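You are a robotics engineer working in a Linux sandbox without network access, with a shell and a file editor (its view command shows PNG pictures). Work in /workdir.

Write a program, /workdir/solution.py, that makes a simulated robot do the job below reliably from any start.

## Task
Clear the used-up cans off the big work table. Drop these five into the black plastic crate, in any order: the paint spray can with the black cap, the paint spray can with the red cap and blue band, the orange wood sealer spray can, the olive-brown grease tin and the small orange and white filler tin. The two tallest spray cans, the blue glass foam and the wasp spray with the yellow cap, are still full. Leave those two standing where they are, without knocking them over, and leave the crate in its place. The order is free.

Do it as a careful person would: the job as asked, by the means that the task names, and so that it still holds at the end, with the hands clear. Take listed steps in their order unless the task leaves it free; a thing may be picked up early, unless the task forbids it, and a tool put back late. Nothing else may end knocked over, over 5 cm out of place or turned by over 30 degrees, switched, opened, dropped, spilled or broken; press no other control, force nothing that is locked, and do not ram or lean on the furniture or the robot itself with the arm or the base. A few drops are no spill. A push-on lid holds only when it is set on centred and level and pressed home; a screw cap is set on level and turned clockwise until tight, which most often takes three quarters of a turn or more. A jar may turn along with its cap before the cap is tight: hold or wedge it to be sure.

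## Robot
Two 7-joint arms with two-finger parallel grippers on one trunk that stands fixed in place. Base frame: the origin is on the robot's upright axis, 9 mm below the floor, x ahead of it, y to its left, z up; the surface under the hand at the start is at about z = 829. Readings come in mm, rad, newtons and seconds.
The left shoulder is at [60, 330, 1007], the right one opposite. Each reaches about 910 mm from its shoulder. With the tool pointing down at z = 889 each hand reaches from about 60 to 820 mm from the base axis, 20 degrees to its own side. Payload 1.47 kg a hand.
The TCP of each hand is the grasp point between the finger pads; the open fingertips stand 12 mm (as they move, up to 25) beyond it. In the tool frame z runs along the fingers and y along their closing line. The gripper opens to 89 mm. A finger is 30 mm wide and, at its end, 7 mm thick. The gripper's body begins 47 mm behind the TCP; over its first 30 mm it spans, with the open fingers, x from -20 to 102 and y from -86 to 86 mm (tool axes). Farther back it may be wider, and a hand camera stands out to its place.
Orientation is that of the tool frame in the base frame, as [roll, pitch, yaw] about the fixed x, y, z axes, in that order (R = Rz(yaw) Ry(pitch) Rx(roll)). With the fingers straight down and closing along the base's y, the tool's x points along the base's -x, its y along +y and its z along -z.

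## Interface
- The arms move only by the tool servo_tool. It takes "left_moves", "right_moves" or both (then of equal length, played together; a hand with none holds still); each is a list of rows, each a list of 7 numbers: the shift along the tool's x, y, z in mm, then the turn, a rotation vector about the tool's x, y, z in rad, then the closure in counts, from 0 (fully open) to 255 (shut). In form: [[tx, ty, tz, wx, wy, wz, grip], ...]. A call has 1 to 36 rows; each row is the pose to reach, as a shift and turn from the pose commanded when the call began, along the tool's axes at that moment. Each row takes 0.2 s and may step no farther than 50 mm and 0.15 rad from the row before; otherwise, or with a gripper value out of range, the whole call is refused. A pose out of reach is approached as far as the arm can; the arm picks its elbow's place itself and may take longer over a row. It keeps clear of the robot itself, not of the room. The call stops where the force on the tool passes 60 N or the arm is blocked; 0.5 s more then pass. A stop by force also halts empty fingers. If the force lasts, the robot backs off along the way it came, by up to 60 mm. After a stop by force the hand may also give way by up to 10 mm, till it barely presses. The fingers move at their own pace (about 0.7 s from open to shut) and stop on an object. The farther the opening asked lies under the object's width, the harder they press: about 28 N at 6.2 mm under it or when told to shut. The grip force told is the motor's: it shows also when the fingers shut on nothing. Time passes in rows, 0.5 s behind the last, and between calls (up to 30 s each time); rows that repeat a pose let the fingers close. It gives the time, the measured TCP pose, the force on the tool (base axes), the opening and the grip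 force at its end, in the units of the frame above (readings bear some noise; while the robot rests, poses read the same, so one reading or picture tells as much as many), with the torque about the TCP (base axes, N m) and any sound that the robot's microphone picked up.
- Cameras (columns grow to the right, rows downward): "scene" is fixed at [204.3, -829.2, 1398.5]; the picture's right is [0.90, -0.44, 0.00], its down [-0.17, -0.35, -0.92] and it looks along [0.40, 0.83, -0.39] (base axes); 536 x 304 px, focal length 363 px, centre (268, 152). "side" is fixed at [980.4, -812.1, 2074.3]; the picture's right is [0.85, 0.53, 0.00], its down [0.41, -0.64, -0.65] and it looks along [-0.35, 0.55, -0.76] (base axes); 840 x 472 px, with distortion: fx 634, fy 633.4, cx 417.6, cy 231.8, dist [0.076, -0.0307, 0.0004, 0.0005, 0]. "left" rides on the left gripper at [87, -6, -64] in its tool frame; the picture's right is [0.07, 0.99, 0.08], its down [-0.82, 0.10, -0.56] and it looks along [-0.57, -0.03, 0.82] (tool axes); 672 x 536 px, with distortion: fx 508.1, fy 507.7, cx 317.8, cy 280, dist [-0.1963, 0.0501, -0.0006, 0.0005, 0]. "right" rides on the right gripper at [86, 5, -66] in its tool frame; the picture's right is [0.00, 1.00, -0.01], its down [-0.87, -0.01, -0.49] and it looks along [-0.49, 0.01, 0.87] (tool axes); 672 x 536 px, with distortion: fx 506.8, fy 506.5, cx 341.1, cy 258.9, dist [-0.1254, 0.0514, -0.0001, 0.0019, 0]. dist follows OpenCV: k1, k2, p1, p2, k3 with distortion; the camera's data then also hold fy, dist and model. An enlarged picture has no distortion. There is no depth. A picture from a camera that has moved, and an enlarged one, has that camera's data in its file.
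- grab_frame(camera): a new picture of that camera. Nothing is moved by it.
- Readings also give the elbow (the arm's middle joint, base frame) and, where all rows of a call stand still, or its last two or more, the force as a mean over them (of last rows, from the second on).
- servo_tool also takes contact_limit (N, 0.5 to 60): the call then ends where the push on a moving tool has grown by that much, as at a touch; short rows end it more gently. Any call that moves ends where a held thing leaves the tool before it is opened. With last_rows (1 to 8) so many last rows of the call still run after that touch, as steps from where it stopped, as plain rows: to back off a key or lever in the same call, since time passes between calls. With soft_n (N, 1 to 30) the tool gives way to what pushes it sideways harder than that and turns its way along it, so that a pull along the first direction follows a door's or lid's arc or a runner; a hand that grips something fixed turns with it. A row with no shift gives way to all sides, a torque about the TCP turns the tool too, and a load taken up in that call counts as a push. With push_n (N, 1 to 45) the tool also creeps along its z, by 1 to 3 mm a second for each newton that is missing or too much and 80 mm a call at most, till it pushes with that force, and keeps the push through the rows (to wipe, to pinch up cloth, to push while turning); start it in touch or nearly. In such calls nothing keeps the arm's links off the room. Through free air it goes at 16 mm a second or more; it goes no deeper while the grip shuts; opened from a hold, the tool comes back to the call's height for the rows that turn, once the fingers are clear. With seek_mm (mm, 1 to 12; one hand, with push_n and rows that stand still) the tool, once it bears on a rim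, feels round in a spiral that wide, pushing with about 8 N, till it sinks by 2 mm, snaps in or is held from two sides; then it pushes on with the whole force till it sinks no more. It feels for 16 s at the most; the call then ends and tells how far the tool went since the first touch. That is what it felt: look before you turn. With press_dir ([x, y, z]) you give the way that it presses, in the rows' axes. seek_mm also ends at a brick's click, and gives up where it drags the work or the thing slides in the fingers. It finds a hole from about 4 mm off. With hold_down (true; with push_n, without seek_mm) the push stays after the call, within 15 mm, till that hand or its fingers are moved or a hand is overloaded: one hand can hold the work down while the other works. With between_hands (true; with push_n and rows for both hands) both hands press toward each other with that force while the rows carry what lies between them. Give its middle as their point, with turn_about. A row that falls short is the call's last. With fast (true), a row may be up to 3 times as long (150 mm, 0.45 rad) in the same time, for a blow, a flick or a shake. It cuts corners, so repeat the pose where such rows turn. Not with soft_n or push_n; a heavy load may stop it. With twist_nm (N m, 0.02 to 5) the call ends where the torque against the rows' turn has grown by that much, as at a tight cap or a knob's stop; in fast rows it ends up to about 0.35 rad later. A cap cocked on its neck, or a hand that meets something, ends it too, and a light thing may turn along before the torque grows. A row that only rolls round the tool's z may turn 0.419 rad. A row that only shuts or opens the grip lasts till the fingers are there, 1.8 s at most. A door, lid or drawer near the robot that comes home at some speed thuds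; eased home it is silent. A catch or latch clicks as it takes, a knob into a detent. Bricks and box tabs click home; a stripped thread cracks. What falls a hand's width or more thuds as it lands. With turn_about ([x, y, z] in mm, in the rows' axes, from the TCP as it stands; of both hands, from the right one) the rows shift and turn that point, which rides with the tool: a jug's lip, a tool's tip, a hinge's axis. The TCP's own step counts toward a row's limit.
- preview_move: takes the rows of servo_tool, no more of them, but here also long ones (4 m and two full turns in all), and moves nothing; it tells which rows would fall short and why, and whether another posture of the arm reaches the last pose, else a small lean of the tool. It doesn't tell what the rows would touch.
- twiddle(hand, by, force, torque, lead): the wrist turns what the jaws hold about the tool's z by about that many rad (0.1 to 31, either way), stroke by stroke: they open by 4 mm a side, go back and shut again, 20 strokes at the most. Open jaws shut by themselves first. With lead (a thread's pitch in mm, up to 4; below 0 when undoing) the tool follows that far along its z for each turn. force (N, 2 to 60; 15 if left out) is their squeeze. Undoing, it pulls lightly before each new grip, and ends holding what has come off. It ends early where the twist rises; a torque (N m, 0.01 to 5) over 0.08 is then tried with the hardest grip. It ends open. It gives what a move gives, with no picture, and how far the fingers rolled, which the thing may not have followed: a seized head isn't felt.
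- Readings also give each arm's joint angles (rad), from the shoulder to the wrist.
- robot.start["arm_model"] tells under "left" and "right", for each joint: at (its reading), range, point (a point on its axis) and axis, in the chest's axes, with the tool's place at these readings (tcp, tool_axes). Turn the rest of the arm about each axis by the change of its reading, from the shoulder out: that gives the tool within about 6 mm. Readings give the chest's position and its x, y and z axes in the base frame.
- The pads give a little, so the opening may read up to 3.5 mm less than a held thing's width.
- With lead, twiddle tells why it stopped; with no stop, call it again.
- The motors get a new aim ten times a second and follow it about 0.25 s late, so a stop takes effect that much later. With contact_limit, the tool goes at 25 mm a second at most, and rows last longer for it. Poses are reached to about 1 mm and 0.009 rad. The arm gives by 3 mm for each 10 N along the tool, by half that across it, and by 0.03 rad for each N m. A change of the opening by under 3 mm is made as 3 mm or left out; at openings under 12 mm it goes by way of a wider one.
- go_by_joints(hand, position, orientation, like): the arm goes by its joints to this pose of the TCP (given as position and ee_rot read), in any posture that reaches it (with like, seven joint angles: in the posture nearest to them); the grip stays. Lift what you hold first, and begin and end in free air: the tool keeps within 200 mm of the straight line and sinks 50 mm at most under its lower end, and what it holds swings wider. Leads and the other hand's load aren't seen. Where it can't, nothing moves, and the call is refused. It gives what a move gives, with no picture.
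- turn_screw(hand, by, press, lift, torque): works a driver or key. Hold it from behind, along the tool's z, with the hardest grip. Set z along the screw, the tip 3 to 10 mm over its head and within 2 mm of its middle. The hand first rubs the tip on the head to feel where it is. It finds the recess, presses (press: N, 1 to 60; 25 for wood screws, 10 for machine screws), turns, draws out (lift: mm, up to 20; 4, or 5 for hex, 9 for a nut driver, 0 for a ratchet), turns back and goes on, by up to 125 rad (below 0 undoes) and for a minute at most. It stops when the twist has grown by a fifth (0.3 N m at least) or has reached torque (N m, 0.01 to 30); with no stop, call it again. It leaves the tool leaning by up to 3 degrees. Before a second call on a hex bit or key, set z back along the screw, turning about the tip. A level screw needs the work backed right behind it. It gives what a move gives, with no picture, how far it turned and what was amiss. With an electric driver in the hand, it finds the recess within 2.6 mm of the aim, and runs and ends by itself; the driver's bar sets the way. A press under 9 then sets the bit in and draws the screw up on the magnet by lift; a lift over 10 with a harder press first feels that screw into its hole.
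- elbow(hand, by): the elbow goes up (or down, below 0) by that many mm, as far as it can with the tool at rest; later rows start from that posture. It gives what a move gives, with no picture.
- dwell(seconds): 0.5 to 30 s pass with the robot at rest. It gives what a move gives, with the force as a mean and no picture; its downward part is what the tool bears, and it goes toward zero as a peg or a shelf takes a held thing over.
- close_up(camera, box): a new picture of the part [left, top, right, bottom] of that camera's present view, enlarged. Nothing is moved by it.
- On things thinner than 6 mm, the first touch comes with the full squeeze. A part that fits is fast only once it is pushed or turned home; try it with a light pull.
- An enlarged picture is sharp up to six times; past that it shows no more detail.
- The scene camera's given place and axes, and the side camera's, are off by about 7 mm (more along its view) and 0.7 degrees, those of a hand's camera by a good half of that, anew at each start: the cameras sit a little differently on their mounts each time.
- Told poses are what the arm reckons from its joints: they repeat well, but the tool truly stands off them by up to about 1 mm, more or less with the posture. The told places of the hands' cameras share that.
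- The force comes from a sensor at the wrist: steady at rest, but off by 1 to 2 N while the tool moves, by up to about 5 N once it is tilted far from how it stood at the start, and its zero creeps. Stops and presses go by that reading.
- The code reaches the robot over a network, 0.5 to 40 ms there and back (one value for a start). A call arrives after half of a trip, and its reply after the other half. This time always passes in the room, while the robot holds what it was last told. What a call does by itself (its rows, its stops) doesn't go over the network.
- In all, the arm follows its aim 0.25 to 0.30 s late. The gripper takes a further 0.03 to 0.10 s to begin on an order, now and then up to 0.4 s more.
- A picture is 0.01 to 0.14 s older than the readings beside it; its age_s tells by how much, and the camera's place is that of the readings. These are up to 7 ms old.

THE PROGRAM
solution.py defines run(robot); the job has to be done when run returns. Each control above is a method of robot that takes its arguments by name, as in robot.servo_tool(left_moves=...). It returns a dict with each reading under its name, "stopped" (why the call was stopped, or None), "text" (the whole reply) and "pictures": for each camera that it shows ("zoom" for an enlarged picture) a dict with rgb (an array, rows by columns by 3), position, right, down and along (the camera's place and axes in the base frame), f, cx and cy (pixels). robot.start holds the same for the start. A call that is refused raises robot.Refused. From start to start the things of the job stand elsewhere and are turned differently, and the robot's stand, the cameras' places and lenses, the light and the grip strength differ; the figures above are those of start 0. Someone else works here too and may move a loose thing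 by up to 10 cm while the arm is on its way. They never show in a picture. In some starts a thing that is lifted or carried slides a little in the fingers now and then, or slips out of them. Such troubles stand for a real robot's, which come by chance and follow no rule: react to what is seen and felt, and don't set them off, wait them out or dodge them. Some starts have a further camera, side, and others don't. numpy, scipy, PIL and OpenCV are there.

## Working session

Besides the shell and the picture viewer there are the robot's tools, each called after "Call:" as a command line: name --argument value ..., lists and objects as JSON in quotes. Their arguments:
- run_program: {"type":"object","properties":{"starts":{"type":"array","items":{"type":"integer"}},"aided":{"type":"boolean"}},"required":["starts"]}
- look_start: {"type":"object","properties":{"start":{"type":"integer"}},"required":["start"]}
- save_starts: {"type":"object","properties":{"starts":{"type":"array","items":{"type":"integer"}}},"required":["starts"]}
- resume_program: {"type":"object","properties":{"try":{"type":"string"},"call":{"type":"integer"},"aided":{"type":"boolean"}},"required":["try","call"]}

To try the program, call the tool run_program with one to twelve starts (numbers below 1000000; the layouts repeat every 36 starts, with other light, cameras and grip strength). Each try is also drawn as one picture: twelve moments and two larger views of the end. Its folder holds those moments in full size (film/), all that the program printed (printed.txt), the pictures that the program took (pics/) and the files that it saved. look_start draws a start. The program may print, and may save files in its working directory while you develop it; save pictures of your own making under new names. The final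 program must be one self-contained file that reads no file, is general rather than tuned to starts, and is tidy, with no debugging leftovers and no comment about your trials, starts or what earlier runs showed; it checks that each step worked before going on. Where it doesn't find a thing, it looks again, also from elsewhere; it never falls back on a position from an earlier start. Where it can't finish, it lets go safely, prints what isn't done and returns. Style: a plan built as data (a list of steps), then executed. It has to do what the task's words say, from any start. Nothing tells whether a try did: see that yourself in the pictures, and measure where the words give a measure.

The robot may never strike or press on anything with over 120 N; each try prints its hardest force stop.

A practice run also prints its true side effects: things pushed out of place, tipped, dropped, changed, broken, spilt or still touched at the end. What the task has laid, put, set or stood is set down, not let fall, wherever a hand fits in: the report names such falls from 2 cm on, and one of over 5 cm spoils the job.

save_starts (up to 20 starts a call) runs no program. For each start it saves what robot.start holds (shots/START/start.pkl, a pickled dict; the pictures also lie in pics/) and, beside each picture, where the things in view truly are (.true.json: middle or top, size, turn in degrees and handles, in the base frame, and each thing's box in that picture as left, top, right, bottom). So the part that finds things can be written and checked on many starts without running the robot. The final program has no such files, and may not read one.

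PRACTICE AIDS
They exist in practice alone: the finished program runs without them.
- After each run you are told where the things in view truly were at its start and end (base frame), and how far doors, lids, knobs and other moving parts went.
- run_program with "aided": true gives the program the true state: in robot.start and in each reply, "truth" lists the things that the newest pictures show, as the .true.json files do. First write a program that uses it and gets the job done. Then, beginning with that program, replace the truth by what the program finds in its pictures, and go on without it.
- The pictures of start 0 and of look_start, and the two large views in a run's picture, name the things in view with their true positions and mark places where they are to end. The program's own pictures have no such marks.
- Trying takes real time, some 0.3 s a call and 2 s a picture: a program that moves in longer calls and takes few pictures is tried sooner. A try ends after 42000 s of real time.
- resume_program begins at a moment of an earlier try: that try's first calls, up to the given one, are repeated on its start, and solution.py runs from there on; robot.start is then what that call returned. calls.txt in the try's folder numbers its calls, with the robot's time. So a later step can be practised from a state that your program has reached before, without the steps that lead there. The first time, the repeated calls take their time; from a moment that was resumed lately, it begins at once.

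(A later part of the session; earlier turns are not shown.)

```bash
cd /workdir; cat src/6_job.py; cat src/5_drive.py
```

```text
# -------------------------------------------------------------------- the job

# Poses to look from, as x, y, z, heading and tilt (degrees) of the left hand; the right hand
# mirrors them. The second round is for what the first doesn't show.
LOOKING_ROUNDS = [
    [(430, 130, 1380, -70, 60), (400, 150, 1330, -30, 30), (620, 130, 1330, -20, 55),
     (600, 400, 1330, -20, 40), (470, 300, 1350, 60, 50), (400, 470, 1350, 15, 40)],
    [(520, 80, 1330, -90, 45), (500, 200, 1350, -10, 45), (690, 200, 1290, -30, 50),
     (520, 520, 1330, 40, 45), (400, 560, 1330, 70, 45), (330, 300, 1330, 0, 25)],
]
AHEAD = (640, 250, 1330, -15, 60)
SAFE_HEIGHT = 1300.0
TRIES_PER_CAN = 10
LEAST_WEIGHT = 1.0


def pose_for(hand, x, y, z, turn, tilt):
    side = HANDS[hand]
    return np.array([x, side * y, z]), tool_axes(side * deg(turn), deg(tilt))


@dataclass
class Step:
    title: str
    action: callable
    arguments: tuple = ()


class Job:
    """The steps that plans are made of, and what is known while they run."""

    def __init__(self, robot):
        self.robot, self.driver, self.world = robot, Driver(robot), World()
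        self.mounts = {hand: np.zeros(6) for hand in HANDS}
        self.tries = Counter()
        self.not_found = set()
        self.tare = 0.0

    def execute(self, plan):
        """Do the steps in their order; tells whether all of them worked."""
        for step in plan:
            try:
                step.action(*step.arguments)
            except (StepFailed, self.robot.Refused) as failure:
                print(f"Could not {step.title}: {failure}")
                return False
        return True

    # Looking

    def look(self, hand):
        picture = self.robot.grab_frame(camera=hand)["pictures"][hand]
        return View(picture, self.mounts[hand], self.driver.in_view(hand))

    def look_from(self, hand, poses):
        """A picture from each of the poses, and one from home."""
        views = []
        for pose in poses:
            self.driver.swing_to(hand, pose)
            views.append(self.look(hand))
        self.driver.park(hand)
        return views + [self.look(hand)]

    def update(self, views):
        for name in displaced(views, self.world) if self.world.crate else []:
            self.world.forget(name)
        find_missing(views, self.world)

    def survey(self):
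        """Look all over the table, and once more from elsewhere if something is missing."""
        views = []
        for poses in LOOKING_ROUNDS:
            for hand in HANDS:
                views += self.look_from(hand, [pose_for(hand, *pose) for pose in poses])
            if self.world.table is None:
                self.world.table = measure_table(views, list(self.mounts.values()))
            if self.world.table is not None:
                self.update(views)
            if not self.world.missing():
                break
        self.not_found = set(self.world.missing())
        if self.world.crate is None:
            raise StepFailed("the crate is nowhere to be seen")

    def review(self, hand):
        """Look into the crate on the way home, and find again whatever has moved."""
        position = np.array([620, 130 * HANDS[hand], 1330])
        aim = self.world.crate.foot - position if self.world.crate else np.array([250, 0, 0])
        tilt = np.interp(norm(aim[:2]), [150, 450], deg([42, 62]))
        self.update(self.look_from(hand, [(position, tool_axes(heading(aim), tilt))]) + [self.look(other(hand))])
        self.not_found &= set(self.world.missing())
        if set(self.world.missing()) - self.not_found:
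            self.survey()

    def check_places(self, views):
        """Fail if a thing on the table, or more than one can that stands in the crate, has left its place."""
        moved = displaced(views, self.world)
        in_crate = [self.world.cans[name] for name in moved if name in USED_UP and name not in self.world.left_over()]
        if len(moved) > len(in_crate) or sum(can.upright for can in in_crate) > 1:
            for name in moved:
                self.world.forget(name)
            raise StepFailed(f"the {' and the '.join(moved)} moved")

    # Picking up

    def planner(self, hand):
        return Planner(self.world, self.driver.arms[hand], self.driver.obstacles(hand))

    def waiting(self):
        """The used-up cans that are seen outside the crate and not given up."""
        return [self.world.cans[name] for name in self.world.left_over()
                if name in self.world.cans and self.tries[name] < TRIES_PER_CAN]

    def routes(self, kind, can):
        """Lists of routes to the can: for each hand from home, and by way of a pose that brings the elbow forward."""
        for hand in HANDS:
            planner, home = self.planner(hand), self.driver.pose(hand)
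            for start in (home, pose_for(hand, *AHEAD)):
                swing = Path.between(home, start, 12)
                postures, _ = planner.arm.follow(self.driver.joints(hand), swing[None])
                routes = kind(planner, can, start, postures[0, -1])
                for route in routes:
                    route.legs["hover"] = swing + route.legs["hover"]
                if routes:
                    yield routes

    def choose_pick(self):
        """The best pick and delivery of the can that is easiest to get at; tins first, which stay below the rim."""
        choices = [(min(some[0].cost for some in routes) + 0.5 * bool(can.cap), routes)
                   for can in self.waiting() if (routes := list(self.routes(Planner.picks, can)))]
        for _, routes in sorted(choices, key=lambda choice: choice[0]):
            pairs = []
            for picks in itertools.zip_longest(*map(varied, routes)):
                for pick in filter(None, picks):
                    if delivery := self.planner(pick.hand).delivery(pick.hold, pick.legs["approach"].end, pick.joints):
                        pairs.append((pick, delivery))
                if any(delivery.cost < FAIR_DELIVERY for _, delivery in pairs):
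                    break
            if pairs:
                return min(pairs, key=lambda pair: pair[0].cost + pair[1].cost)
        return None, None

    def choose_roll(self):
        routes = [some[0] for can in self.waiting() if abs(can.axis[2]) < 0.2
                  for some in self.routes(Planner.rolls, can)]
        if not routes:
            raise StepFailed("no hand can get at what is left")
        return min(routes, key=by_cost)

    def aim(self, pick, views):
        """See that all is still in its place, and set the grip on the can as it now shows."""
        name = pick.hold.can.name
        views += [self.look(pick.hand), self.look(other(pick.hand))]
        self.check_places(views[-2:])
        planned = self.world.cans[name]
        steps = CanModel.STANDING_STEPS if planned.upright else CanModel.FALLEN_STEPS
        can = Search(name, views, self.world).refine(CanModel.pose(planned), steps)
        shift = (can.middle - planned.middle) * (1, 1, 0)
        if norm(shift) > 5 or can.axis @ planned.axis < np.cos(deg(4)):
            self.world.enter(can)
            raise StepFailed(f"it is {norm(shift):.0f} mm off its planned place")
        pick.correction = shift

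    def close_in(self, route):
        self.driver.reach(route.hand, route.legs["approach"].shifted(route.correction), pace=15)
        self.world.forget(route.hold.can.name)

    def holds(self, route):
        return abs(self.driver.gap(route.hand) + 1 - 2 * route.hold.can.radius) < 8

    def check_grip(self, route):
        if not self.holds(route):
            raise StepFailed(f"the fingers are {self.driver.gap(route.hand):.0f} mm apart")

    def grip(self, pick):
        self.tare = self.driver.load(pick.hand)
        self.driver.set_grip(pick.hand, SHUT)
        self.check_grip(pick)

    def roll(self, route):
        """Feel for the can's top, then stroke across it with a light push."""
        hand = route.hand
        near, touch, end = (route.legs[label].end[0] for label in ("approach", "touch", "roll"))
        position, axes = self.driver.pose(hand)
        if not self.driver.move(hand, self.driver.line_to(hand, position + 2 * (touch - near)), 1.5, contact_limit=3):
            raise StepFailed("the fingers met nothing")
        stroke = self.driver.line_to(hand, self.driver.pose(hand)[0] + end - touch)
        if stopped := self.driver.move(hand, stroke, 4, push_n=5, press_dir=(unit(touch - near) @ axes).tolist()):
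            raise StepFailed(stopped)

    def reaching_plan(self, route):
        hand, name, views = route.hand, route.hold.can.name, []
        return [
            Step(f"go above the {name}", self.driver.reach, (hand, route.legs["hover"])),
            Step(f"aim at the {name}", self.aim, (route, views)),
            Step(f"go down to the {name}", self.driver.reach, (hand, route.legs["descend"], 30)),
            Step(f"aim at the {name}", self.aim, (route, views)),
            Step(f"close in on the {name}", self.close_in, (route,)),
        ]

    def picking_plan(self, pick):
        return self.reaching_plan(pick) + [Step(f"grip the {pick.hold.can.name}", self.grip, (pick,))]

    def rolling_plan(self, route):
        return self.reaching_plan(route) + [Step(f"roll the {route.hold.can.name} clear", self.roll, (route,))]

    # Delivering

    def check_load(self, route):
        """Feel and see that a lifted can is all there and sits in the hand as it did."""
        self.check_grip(route)
        hold, can = route.hold, route.hold.can_at(*self.driver.pose(route.hand))
        if not (can.cap and can.upright and 0 < hold.tilt < deg(80)):
            return
        if self.driver.load(route.hand) - self.tare < LEAST_WEIGHT:
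            hold.sound = False
            raise StepFailed("its weight isn't in the hand")
        slide = measure_slide(self.look(route.hand), can)
        if slide > 12:
            hold.can = replace(hold.can, foot=hold.can.foot - slide * hold.can.axis)
            hold.sound = hold.can.top @ hold.can.axis > can.cap + 16
            raise StepFailed(f"it slid {slide:.0f} mm in the fingers")

    def check_crate(self, hand):
        if crate_moved([self.look(other(hand))], self.world):
            self.world.forget(Crate.name)
            raise StepFailed("it has moved")

    def lower(self, route):
        """Go down gently; after a touch, take the load off again."""
        hand = route.hand
        if self.driver.move(hand, route.legs["lower"], pace=20, contact_limit=8):
            self.driver.rise(hand, self.driver.pose(hand)[0][2] + 6)
        can, crate = route.hold.can_at(*self.driver.pose(hand)), self.world.crate
        short = norm(self.driver.pose(hand)[0] - route.legs["lower"].end[0])
        if short > 15 and min(can.foot[2], can.top[2]) > crate.rim - 60:
            raise StepFailed(f"it stopped {short:.0f} mm short")

    def set_down(self, hand, pose):
        """Go down till the table bears the can; that also seats a cap that has come loose."""
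        self.driver.move(hand, self.driver.line_to(hand, *pose), pace=15, contact_limit=12)

    def let_go(self, hand):
        self.driver.set_grip(hand, OPEN)
        if self.driver.gap(hand) < 78:
            raise StepFailed("the fingers didn't open")

    def drop(self, route):
        self.let_go(route.hand)
        self.world.dropped_in.add(route.hold.can.name)

    def delivery_plan(self, route):
        hand, name = route.hand, route.hold.can.name
        return [
            Step(f"ease the {name} up", self.driver.reach, (hand, route.legs["ease"], 7)),
            Step(f"hold the {name}", self.check_load, (route,)),
            Step(f"lift the {name}", self.driver.reach, (hand, route.legs["lift"], 30)),
            Step(f"hold the {name}", self.check_load, (route,)),
            Step(f"carry the {name}", self.driver.reach, (hand, route.legs["carry"], 35)),
            Step(f"hold the {name}", self.check_grip, (route,)),
            Step("aim at the crate", self.check_crate, (hand,)),
            Step(f"lower the {name}", self.lower, (route,)),
            Step(f"hold the {name}", self.check_grip, (route,)),
            Step("aim at the crate", self.check_crate, (hand,)),
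            Step(f"drop the {name}", self.drop, (route,)),
            Step(f"back off the {name}", self.driver.reach, (hand, route.legs["back off"], 3)),
            Step("leave the crate", self.driver.reach, (hand, route.legs["rise"], 30)),
        ]

    def putting_back_plan(self, pick):
        hand, name, grip = pick.hand, pick.hold.can.name, pick.legs["approach"].shifted(pick.correction).end
        now = self.driver.pose(hand)
        near = np.r_[grip[0][:2], min(now[0][2], grip[0][2] + 110)], grip[1]
        back = Path.between(now, near, 8)
        if norm((now[0] - grip[0])[:2]) > 30:
            high, above = ((np.r_[position[:2], SAFE_HEIGHT], axes) for position, axes in (now, grip))
            back = Path.between(now, high, 8) + Path.between(high, above, 16) + Path.between(above, near, 8)
        return [
            Step(f"carry the {name} back", self.driver.reach, (hand, self.driver.arms[hand].within_reach(back), 25)),
            Step(f"set the {name} down", self.set_down, (hand, grip)),
            Step(f"let go of the {name}", self.let_go, (hand,)),
        ]

    def deliver(self, pick, route):
        """Take the can into the crate, by a new route after a hitch; if that can't be done, put it back."""
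        hand = pick.hand
        for _ in range(3):
            if self.execute(self.delivery_plan(route)) or not self.holds(pick):
                return
            if not pick.hold.sound:
                break
            if self.world.crate is None or self.world.crate.outside(self.driver.pose(hand)[0]) < 0:
                self.driver.rise(hand, route.legs["carry"].end[0][2])
            self.update([self.look(other(hand))])
            route = self.world.crate and self.planner(hand).delivery(
                pick.hold, self.driver.pose(hand), self.driver.joints(hand))
            if not route:
                break
        self.execute(self.putting_back_plan(pick))

    # The whole

    def clear_next_can(self):
        """Take one can into the crate or, if none can be gripped, roll one to where it can."""
        if not self.waiting():
            return
        route, delivery = self.choose_pick()
        if route is None:
            route = self.choose_roll()
            self.execute(self.rolling_plan(route))
        elif self.execute(self.picking_plan(route)):
            self.deliver(route, delivery)
            self.world.forget(route.hold.can.name)
        self.tries[route.hold.can.name] += 1
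        self.free_hand(route.hand)
        self.review(route.hand)

    def free_hand(self, hand):
        if self.driver.closure[hand] != OPEN:
            self.driver.set_grip(hand, OPEN)
        self.driver.rise(hand, SAFE_HEIGHT - 90)

    def park_hands(self):
        for hand in HANDS:
            self.driver.rise(hand, SAFE_HEIGHT)
        for hand in HANDS:
            self.driver.park(hand)

    def report(self):
        world = self.world
        for name in world.dropped_in.intersection(world.missing()):
            print(f"The {name} was let go in the crate; it can't be made out there, nor anywhere else.")
        open_points = [f"the {name} was not found" for name in world.missing() if name not in world.dropped_in]
        for name, can in world.cans.items():
            if name in USED_UP and not (world.crate and world.crate.holds(can)):
                open_points.append(f"the {name} is not in the crate")
            elif name not in USED_UP and not can.upright:
                open_points.append(f"the {name} is not standing")
        print("Not done: " + "; ".join(open_points) if open_points
              else "Done: the five used-up cans are in the crate and the two full ones stand.")


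def run(robot):
    job = Job(robot)
    plan = [Step("raise the hands", job.park_hands), Step("survey the table", job.survey)]
    plan += [Step("clear a can", job.clear_next_can)] * (len(USED_UP) * TRIES_PER_CAN)
    job.execute(plan)
    job.execute([Step("take the hands away", job.park_hands)])
    job.report()
# ---------------------------------------------------------- driving the robot

OPEN, SHUT = 0, 255
HOME_POSTURE = np.array([0.53, -0.72, -0.77, 1.59, 0.49, 1.51, -1.01])


class StepFailed(Exception):
    """A step did not have the effect that it should have."""


def other(hand):
    return "left" if hand == "right" else "right"


class Driver:
    """Turns poses into the robot's rows and keeps its newest readings."""

    def __init__(self, robot):
        self.robot, self.readings = robot, robot.start
        self.arms = {hand: Arm(robot.start, hand) for hand in HANDS}
        self.closure = dict.fromkeys(HANDS, OPEN)

    def read(self, hand, name):
        return np.array(self.readings[f"{hand}_{name}"], float)

    def pose(self, hand):
        return self.read(hand, "position"), Rotation.from_euler("xyz", self.read(hand, "ee_rot")).as_matrix()

    def joints(self, hand):
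        return self.read(hand, "joint angles")

    def gap(self, hand):
        return float(self.read(hand, "finger_gap"))

    def load(self, hand):
        """The downward force on the tool, as a mean."""
        self.readings = self.robot.dwell(seconds=0.5)
        return -self.read(hand, "mean force")[2]

    def spheres(self, hand):
        """One arm with its hand as it stands, coarsely."""
        arm, (position, axes) = self.arms[hand], self.pose(hand)
        links = np.c_[arm.sphere_centres(self.joints(hand)), arm.radii]
        return np.r_[links, np.c_[position + COARSE_HAND[:, :3] @ axes.T, COARSE_HAND[:, 3]]]

    def obstacles(self, hand):
        """The parts of the robot that this hand has to keep clear of."""
        trunk = beads((0, 0, 800), (0, 0, 1600), 50, 9)
        for arm in self.arms.values():
            trunk += beads(arm.shoulder, arm.shoulder - 200 * UP, 70, 3)
        return np.r_[self.spheres(other(hand)), trunk]

    def in_view(self, hand):
        """The parts of the robot that may hide things from this hand's camera."""
        position, axes = self.pose(hand)
        fingers = np.array([bead for x in (-12, 0, 12) for y in (-48, 48)
                            for bead in beads((x, y, 7), (x, y, -40), 9, 8)])
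        return np.r_[np.c_[position + fingers[:, :3] @ axes.T, fingers[:, 3]], self.spheres(other(hand))]

    def rows(self, hand, path):
        position, axes = self.pose(hand)
        turns = Rotation.from_matrix(axes.T @ path.axes).as_rotvec()
        return [[*row, self.closure[hand]] for row in np.c_[(path.positions - position) @ axes, turns].tolist()]

    def paced(self, hand, path, pace):
        """The path from the present pose, in rows of at most `pace` mm, eased at both ends."""
        position, axes = self.pose(hand)
        path = Path(position[None], axes[None]) + path
        turns = Rotation.from_matrix(path.axes)
        between = turns[:-1].inv() * turns[1:]
        spans = np.maximum(norm(np.diff(path.positions, axis=0)), 320 * between.magnitude()) / pace
        marks = np.r_[0, np.cumsum(spans + 1e-6)]
        speeds = np.r_[0.5, np.ones(int(marks[-1])), 0.5]
        where = np.interp(np.cumsum(speeds) / speeds.sum() * marks[-1], marks, np.arange(len(marks)))
        i = np.minimum(where.astype(int), len(spans) - 1)
        share = (where - i)[:, None]
        return Path(path.positions[i] + share * (path.positions[i + 1] - path.positions[i]),
                    (turns[i] * Rotation.from_rotvec(share * between[i].as_rotvec())).as_matrix())

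    def move(self, hand, path, pace=40.0, **options):
        """Follow a path; tells why the robot stopped early, or None."""
        path = self.paced(hand, path, pace)
        count = len(path.positions)
        for part in np.array_split(np.arange(count), -(-count // min(28, int(800 / pace)))):
            rows = self.rows(hand, self.paced(hand, path[part], pace))[:36]
            self.readings = self.robot.servo_tool(**{f"{hand}_moves": rows}, **options)
            if self.readings["stopped"]:
                return self.readings["stopped"]
        return None

    def reach(self, hand, path, pace=40.0, tolerance=12.0):
        """Follow a path to its end, or fail."""
        stopped = self.move(hand, path, pace)
        missed = norm(self.pose(hand)[0] - path.end[0])
        if stopped or missed > tolerance:
            raise StepFailed(stopped or f"the {hand} hand fell {missed:.0f} mm short")

    def line_to(self, hand, position, axes=None):
        pose = self.pose(hand)
        return Path.between(pose, (np.asarray(position, float), pose[1] if axes is None else axes), 8)

    def set_grip(self, hand, closure):
        self.closure[hand] = closure
        self.readings = self.robot.servo_tool(**{f"{hand}_moves": [[0.0] * 6 + [closure]]})

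    def rise(self, hand, height):
        """Straight up to this height, or as far as the arm reaches."""
        position = self.pose(hand)[0]
        top = self.arms[hand].within_reach(self.line_to(hand, np.r_[position[:2], height])).end[0]
        if top[2] > position[2] + 5:
            self.move(hand, self.line_to(hand, top), pace=30)

    def swing_to(self, hand, pose):
        """To a pose high above the table, along a path that unwinds the joints."""
        arm = self.arms[hand]
        postures, _ = arm.follow(HOME_POSTURE, Path.between(arm.tool_pose(HOME_POSTURE), pose, 12)[None])
        path = Path(*arm.tool_pose(np.linspace(self.joints(hand), postures[0, -1], 25)[1:]))
        straight = np.linspace(self.pose(hand)[0][2], pose[0][2], 25)[1:]
        path.positions[:, 2] = np.maximum(path.positions[:, 2], straight - 20)
        self.move(hand, path, pace=45)

    def park(self, hand):
        """To the home pose and posture, from a pose above the things on the table."""
        position, axes = self.arms[hand].tool_pose(HOME_POSTURE)
        if norm(self.pose(hand)[0] - position) > 15:
            self.swing_to(hand, (position, axes))
        if np.abs(self.joints(hand) - HOME_POSTURE).max() > 0.4:
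            with contextlib.suppress(self.robot.Refused):
                self.readings = self.robot.go_by_joints(
                    hand=hand, position=position.tolist(), like=HOME_POSTURE.tolist(),
                    orientation=Rotation.from_matrix(axes).as_euler("xyz").tolist())
        if norm(self.pose(hand)[0] - position) > 100:
            raise StepFailed(f"the {hand} hand didn't get home")
```

```bash
cd /workdir; cat src/4_plan.py
```

```text
# -------------------------------------------------------- planning a transfer

PALM_BEHIND, PALM_FRONT, PALM_GAP = 47.0, 25.0, 6.0
LEAST_CLEARANCE, AMPLE_CLEARANCE = 5.0, 22.0
FAIR_DELIVERY = 8.0
FINGERTIP, FINGER_SIDE = 12.0, 51.0
FEEL, ROLL_STROKE, LIFT_OFF, BACK_OFF = 8.0, 24.0, 25.0, 16.0


@dataclass
class Hold:
    """A can as it sits in the hand, in the tool frame."""
    tilt: float
    can: Can
    cost: float
    sound: bool = True

    @staticmethod
    def choices(can):
        """Ways to hold a can; a spray can only by its body, since its cap pulls off."""
        def hold(tilt, beyond, depth, cost):
            axis = np.array([np.sin(tilt), 0, -np.cos(tilt)])
            return Hold(tilt, replace(can, foot=beyond * UP - (can.height - depth) * axis, axis=axis), cost)

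        def by_side(tilt, depth, cost):
            beyond = (can.radius + PALM_GAP + PALM_FRONT * abs(np.cos(tilt))) / abs(np.sin(tilt)) - PALM_BEHIND
            return hold(tilt, max(beyond, 3), depth, cost)

        def by_top(tilt, cost):
            beyond = 8 * np.sin(tilt)
            return hold(tilt, beyond, (PALM_BEHIND - PALM_GAP + beyond - can.radius * np.sin(tilt)) / np.cos(tilt), cost)

        if not can.upright:
            middle = norm(can.top - can.balance)
            return [by_side(deg(sign * (90 + lean)), middle + shift,
                            abs(lean + 15) / 40 + abs(shift + 8) / 20 - 0.3 * sign)
                    for sign, lean, shift in grid([1, -1], [-38, -22, 0, 20, 38], [-40, -18, 0, 22, 42, 58])
                    if can.cap + 20 < middle + shift < can.height - 20 and lean * shift >= 0]
        if can.cap:
            return [by_side(deg(tilt), can.cap + below, (tilt - 63) / 30 + (40 - below) / 15)
                    for tilt in (63, 69, 75) for below in (40, 27)]
        return [by_top(deg(tilt), (45 - tilt) / 30) for tilt in (45, 32, 15, 0)] + [by_side(deg(62), 45, 0.8)]

    def spheres(self):
        can = self.can
        rims = [(*point, 7) for end in (can.foot + 6 * can.axis, can.top - 6 * can.axis)
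                for point in end + (can.radius - 6) * can.ring(10)]
        inset = can.radius * can.axis
        return np.r_[HAND_SPHERES, rims + beads(can.foot + inset, can.top - inset, can.radius + 1, 7)]

    def can_at(self, position, axes):
        return replace(self.can, foot=position + axes @ self.can.foot, axis=axes @ self.can.axis)


@dataclass
class Route:
    """Named legs of a movement, how poor it is, the posture at its end and a shift from a closer look."""
    cost: float
    hand: str
    hold: Hold
    legs: dict
    joints: np.ndarray
    correction: np.ndarray = None


def by_cost(choice):
    return choice.cost


def varied(routes):
    """A sample of sorted routes: the best one for each of a few holds, and two more."""
    by_hold = {id(route.hold): route for route in reversed(routes)}
    return sorted(by_hold.values(), key=by_cost)[:4] + routes[8:20:8]


def tightness(clearance):
    """A cost that grows as the clearance runs out."""
    lack = np.clip((AMPLE_CLEARANCE - clearance) / (AMPLE_CLEARANCE - LEAST_CLEARANCE), 0, None)
    return np.where(clearance < LEAST_CLEARANCE, np.inf, 4 * lack ** 2)


class Planner:
    """Plans the movements of one arm while the other rests."""

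    def __init__(self, world, arm, robot_spheres):
        self.world, self.arm, self.robot_spheres = world, arm, robot_spheres
        self.skyline = max([world.crate.rim] + [can.top[2] for can in world.cans.values()])

    def clearance(self, path, spheres, without):
        """Least distance from spheres riding on the tool to the things around."""
        gaps = np.full(path.positions.shape[:-1], np.inf)
        extent = (norm(spheres[:, :3]) + spheres[:, 3]).max() + AMPLE_CLEARANCE
        for thing in self.world.things(without):
            near = thing.distance(path.positions) < extent
            distances = thing.distance(path[near].carry(spheres[:, :3])) - spheres[:, 3]
            gaps[near] = np.minimum(gaps[near], distances.min(-1))
        return gaps.min(-1)

    def try_paths(self, joints, path, spheres, name):
        """The cost of each path for the whole arm, and the postures at the ends."""
        postures, able = self.arm.follow(joints, path)
        cost = np.full(len(able), np.inf)
        if able.any():
            path, centres = path[able], self.arm.sphere_centres(postures[able])
            links = np.minimum(self.world.distance(centres, name), centres[..., 2] - self.world.table)
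            clearance = np.minimum(self.clearance(path, spheres, name),
                                   (links - self.arm.radii).min((-1, -2)) - 5)
            coarse = np.r_[COARSE_HAND, spheres[spheres[:, 3] > 26]]
            outer = np.concatenate([centres[..., 6::2, :], path.carry(coarse[:, :3])], -2)
            radii = np.r_[self.arm.radii[6::2], coarse[:, 3]] + 10
            own = np.min([(norm(outer - s[:3]) - s[3] - radii).min((-1, -2))
                          for s in self.robot_spheres], axis=0)
            travel = np.abs(np.diff(postures[able], axis=1)).max(-1).sum(-1)
            cost[able] = tightness(clearance) + tightness(own / 2) / 2 + 0.25 * travel
        return cost, postures[:, -1]

    def approaches(self, hold, goals, back, pose, joints):
        """Routes from the present pose down to these tool poses, the last bit along the fingers."""
        positions, axes = goals
        near = positions - back * axes[..., 2], axes
        approach = Path.between(near, goals, 4)
        lowest = (approach.carry(HAND_SPHERES[:, :3])[..., 2] - HAND_SPHERES[:, 3]).min((1, 2))
        free = np.flatnonzero((self.clearance(approach, HAND_SPHERES, hold.can.name) > LEAST_CLEARANCE)
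                              & (lowest > self.world.table + 1))
        if not len(free):
            return []
        above = near[0] + (self.skyline + 70 - near[0][:, 2:]) * UP, axes
        legs = {"hover": self.arm.within_reach(Path.between(pose, above, 14)),
                "descend": self.arm.within_reach(Path.between(above, near, 12)), "approach": approach}
        costs, ends = self.try_paths(joints, (legs["hover"] + legs["descend"] + approach)[free],
                                     HAND_SPHERES, hold.can.name)
        costs += hold.cost + 0.8 * (back < 50)
        return [Route(cost, self.arm.hand, hold, {label: leg[i] for label, leg in legs.items()}, end)
                for cost, i, end in zip(costs, free, ends) if np.isfinite(cost)]

    def picks(self, can, pose, joints):
        """Routes to a grip on the can, the best first."""
        routes = []
        if can.axis[2] > 0.5:
            toward = level(heading(can.foot - self.arm.shoulder) + deg(np.arange(-120, 121, 6)))
            toward = unit(np.cross(can.axis, np.cross(toward, can.axis)))
        else:
            toward = down_across(can.axis, deg(np.arange(-24, 25, 6)))
        for hold, back in itertools.product(sorted(Hold.choices(can), key=by_cost), (65, 30)):
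            if sum(route.cost < hold.cost + 0.6 for route in routes) < 20:
                axes = axes_about(can.axis, toward, hold.tilt)
                routes += self.approaches(hold, (can.foot - axes @ hold.can.foot, axes), back, pose, joints)
        return sorted(routes, key=by_cost)

    def rolls(self, can, pose, joints):
        """Routes that roll a lying can out into the open under the fingertips, the best first.

        The hand leans away from what is behind the can, but no more than it must, or the can skids.
        """
        side, core = unit(np.cross(can.axis, UP)), np.linspace(can.foot, can.top, 5)
        ahead = max(side, -side, key=lambda way: self.world.distance(core + ROLL_STROKE * way, can.name).min())
        if self.world.distance(core + ROLL_STROKE * ahead, can.name)[1:-1].min() < can.radius:
            return []
        cants, places = grid(deg([-36, -18, 0, 18, 36]), np.linspace(60, can.height - can.cap - 66, 3)).T[..., None]
        routes = []
        for lean in deg([-26, -19, -8, 8, 19, 26]):
            square = axes_about(np.cross(side, can.axis), -ahead, lean)
            forward, inward = square[:, 0] * np.sign(square[:, 0] @ ahead), square[:, 2]
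            axes = square @ Rotation.from_rotvec(cants * (1, 0, 0)).as_matrix()
            tip = FINGERTIP * axes[..., 2] + FINGER_SIDE * np.sign(cants) * axes[..., 1]
            start = can.foot + places * can.axis - (can.radius + FEEL) * inward - ROLL_STROKE / 2 * forward - tip
            for route in self.approaches(Hold(lean, can, 12 * abs(lean)), (start, axes), 30, pose, joints):
                near = route.legs["approach"][-1:]
                route.legs["touch"] = near.shifted(FEEL * inward)
                route.legs["roll"] = route.legs["touch"].shifted(ROLL_STROKE * (ahead + forward))
                route.cost += self.try_paths(route.joints, route.legs["roll"][None], HAND_SPHERES, can.name)[0][0]
                routes.append(route)
        return sorted((route for route in routes if np.isfinite(route.cost)), key=by_cost)

    def landings(self, can, lying):
        """Places in the crate for a can's middle, its headings there, and how poor they are.

        Bare floor is best: far back, on this arm's side and close to a wall or a can, to leave room for the rest.
        """
        crate = self.world.crate
        room = crate.half - crate.WALL - can.radius - 12
        turns = deg(np.arange(0, 360, 15 if lying else 360))
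        choice = grid(*(np.linspace(-r, r, int(r / 8) + 1) for r in room), turns)
        spots = crate.foot + choice[:, :2] @ crate.axes + (crate.FLOOR + can.radius) * UP
        headings = crate.yaw + choice[:, 2]
        axes = level(headings[:, None] + [0, np.pi / 2])
        if lying:
            outline = grid(np.linspace(-0.5, 0.5, 7) * can.height, [-can.radius, 0, can.radius])
        else:
            outline = can.radius * level(deg(np.arange(0, 360, 30)))[:, :2]
        points = spots[:, None] + outline @ axes
        fits = (crate.outside(points).max(-1) < 0) & (crate.distance(points).min(-1) > 10)
        gaps = self.world.distance(points, can.name)
        cost = np.interp(gaps.min(-1), [-15, 0, 18], [14, 5, 0]) + 0.02 * gaps.mean(-1)
        cost += 1 - (spots - crate.foot) @ (0.01, 0.012 * HANDS[self.arm.hand], 0)
        return spots[fits], headings[fits], cost[fits]

    def standing_in_crate(self, hold):
        """Tool poses in which the can would stand on the crate's floor, and their costs."""
        spots, _, costs = self.landings(hold.can, lying=False)
        index, swing = grid(np.arange(len(spots)), deg(np.arange(-60, 61, 12))).T
        spots, costs = spots[index.astype(int)], costs[index.astype(int)]
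        axes = tool_axes(heading(spots - self.arm.shoulder) + swing, hold.tilt)
        return spots - hold.can.radius * UP - axes @ hold.can.foot, axes, costs + 0.5 * np.abs(swing)

    def lying_in_crate(self, hold):
        """Tool poses in which the can would lie on the crate's floor or touch it with one end, and their costs.

        A spray can that is held level off its middle may swing and knock its cap against the hand.
        """
        spots, headings, costs = self.landings(hold.can, lying=True)
        if hold.can.cap:
            costs += 2 + 0.25 * abs(hold.can.balance @ hold.can.axis)
        index, slope, roll = grid(np.arange(len(spots)), deg([-24, -12, 0, 12, 24]), deg(np.arange(-42, 43, 14))).T
        index = index.astype(int)
        axis = np.cos(slope)[:, None] * level(headings[index]) + np.sin(slope)[:, None] * UP
        axes = axes_about(axis, down_across(axis, roll), hold.tilt)
        middles = spots[index] + np.abs(axis[:, 2:]) * hold.can.height / 2 * UP
        return middles - axes @ hold.can.middle, axes, costs[index] + 3 * np.abs(slope) + 2.5 * roll ** 2

    def release_poses(self, hold, positions, axes, cost):
        """Rank, cost, position and axes of poses to let go in above the given ones, the best first.

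        The arm reaches the crate only over its wall, so the can falls the last bit.
        """
        wrists = self.arm.wrist(positions, axes)
        cramped = np.flatnonzero(norm(wrists[:, :2]) < WRIST_REACH)
        cramped = np.random.default_rng(0).permutation(cramped)[:9000]
        poses = []
        for fall in (3, 15, 27, 39, 51, 63, 75, 87, 100, 120, 140, 160, 185):
            cramped = cramped[norm(wrists[cramped] + fall * UP) < WRIST_REACH]
            raised = positions[cramped] + fall * UP
            clearance = np.minimum(
                self.clearance(Path(raised[:, None], axes[cramped, None]), hold.spheres(), hold.can.name),
                self.world.distance(wrists[cramped] + self.arm.shoulder + fall * UP, hold.can.name) - 55)
            total = cost[cramped] + 0.012 * fall + (fall / 60) ** 2
            poses.append((total + tightness(clearance), total, raised, axes[cramped]))
            cramped = cramped[clearance < AMPLE_CLEARANCE + 25]
        rank, cost, positions, axes = (np.concatenate(part) for part in zip(*poses))
        order = np.argsort(rank)[:np.isfinite(rank).sum()]
        return rank[order], cost[order], positions[order], axes[order]

    def passing(self, path, hold):
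        """A cost for carrying the can over or close by those that have to stay standing."""
        middles = path.carry(hold.can.middle[None])[..., 0, :2]
        return sum(np.interp(norm(middles - can.foot[:2]), [70, 190], [3, 0]).mean(-1)
                   for can in self.world.cans.values() if can.name not in USED_UP)

    def ease_off(self, hold, pose):
        """The pose a little above a grip, shifted away from whatever the can lies against."""
        spans, angles = grid([0, 7, 14, 21], deg(np.arange(0, 360, 20))).T
        eased = Path.between(pose, (pose[0] + spans[:, None] * level(angles) + LIFT_OFF * UP, pose[1]), 1)
        best = np.argmin(tightness(self.clearance(eased, hold.spheres(), hold.can.name)) + spans / 7)
        return self.arm.within_reach(eased[best])

    def delivery(self, hold, pose, joints):
        """The best route from a grip on the can into the crate and out again, or None."""
        routes = []
        for way in (self.standing_in_crate, self.lying_in_crate):
            if all(route.cost > FAIR_DELIVERY for route in routes):
                routes += self.routes_to(self.release_poses(hold, *way(hold)), hold, pose, joints)
        return min(routes, key=by_cost, default=None)

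    def routes_to(self, releases, hold, pose, joints):
        """Good routes from a grip on the can to one of the poses to let go in, and away from it."""
        def raised(poses, height):
            """The poses, raised till the can hangs well above this height."""
            positions, axes = poses
            depth = (hold.spheres()[:, 3] - axes[..., 2, :] @ hold.spheres()[:, :3].T).max(-1)
            return positions + np.maximum(height + depth + 45 - positions[..., 2], 0)[..., None] * UP, axes

        rank, extra, positions, axes = releases
        name, routes = hold.can.name, []
        ease = self.ease_off(hold, pose)
        table, rim = self.world.table, self.world.crate.rim
        for first in range(0, min(len(rank), 3000), 60):
            if any(route.cost < rank[first] + 2 + first / 150 for route in routes):
                break
            batch = slice(first, first + 60)
            release = positions[batch], axes[batch]
            start = np.broadcast_to(ease.end[0], release[0].shape), ease.end[1]
            back = release[0] - BACK_OFF * release[1][..., 2] * (1, 1, 0), release[1]
            out = back[0] + np.maximum(self.skyline + 70 - back[0][:, 2:], 0) * UP, release[1]
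            leave = Path.between(release, back, 1), self.arm.within_reach(Path.between(back, out, 7))
            for base, top in ((table, rim), (rim, rim), (rim + 50, rim + 50), (self.skyline, self.skyline)):
                lifted, over = raised(start, base), raised(release, top)
                legs = {"lift": Path.between(start, lifted, 8), "carry": Path.between(lifted, over, 20),
                        "lower": Path.between(over, release, 7)}
                legs = {label: self.arm.within_reach(leg) for label, leg in legs.items()}
                legs["back off"], legs["rise"] = leave
                loaded, ends = self.try_paths(joints, legs["lift"] + legs["carry"] + legs["lower"],
                                              hold.spheres(), name)
                empty, _ = self.try_paths(ends, legs["back off"] + legs["rise"], HAND_SPHERES, name)
                leeway = self.clearance(legs["carry"][:, 3:], hold.spheres()[len(HAND_SPHERES):], name)
                costs = (extra[batch] + np.maximum(loaded, empty) + self.passing(legs["carry"], hold)
                         + np.interp(leeway, [10, 35], [2, 0]) + (base + top - 2 * table) / 500)
                i = np.argmin(costs)
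                if np.isfinite(costs[i]):
                    legs = {"ease": ease, **{label: leg[i] for label, leg in legs.items()}}
                    routes.append(Route(costs[i], self.arm.hand, hold, legs, ends[i]))
        return routes
```

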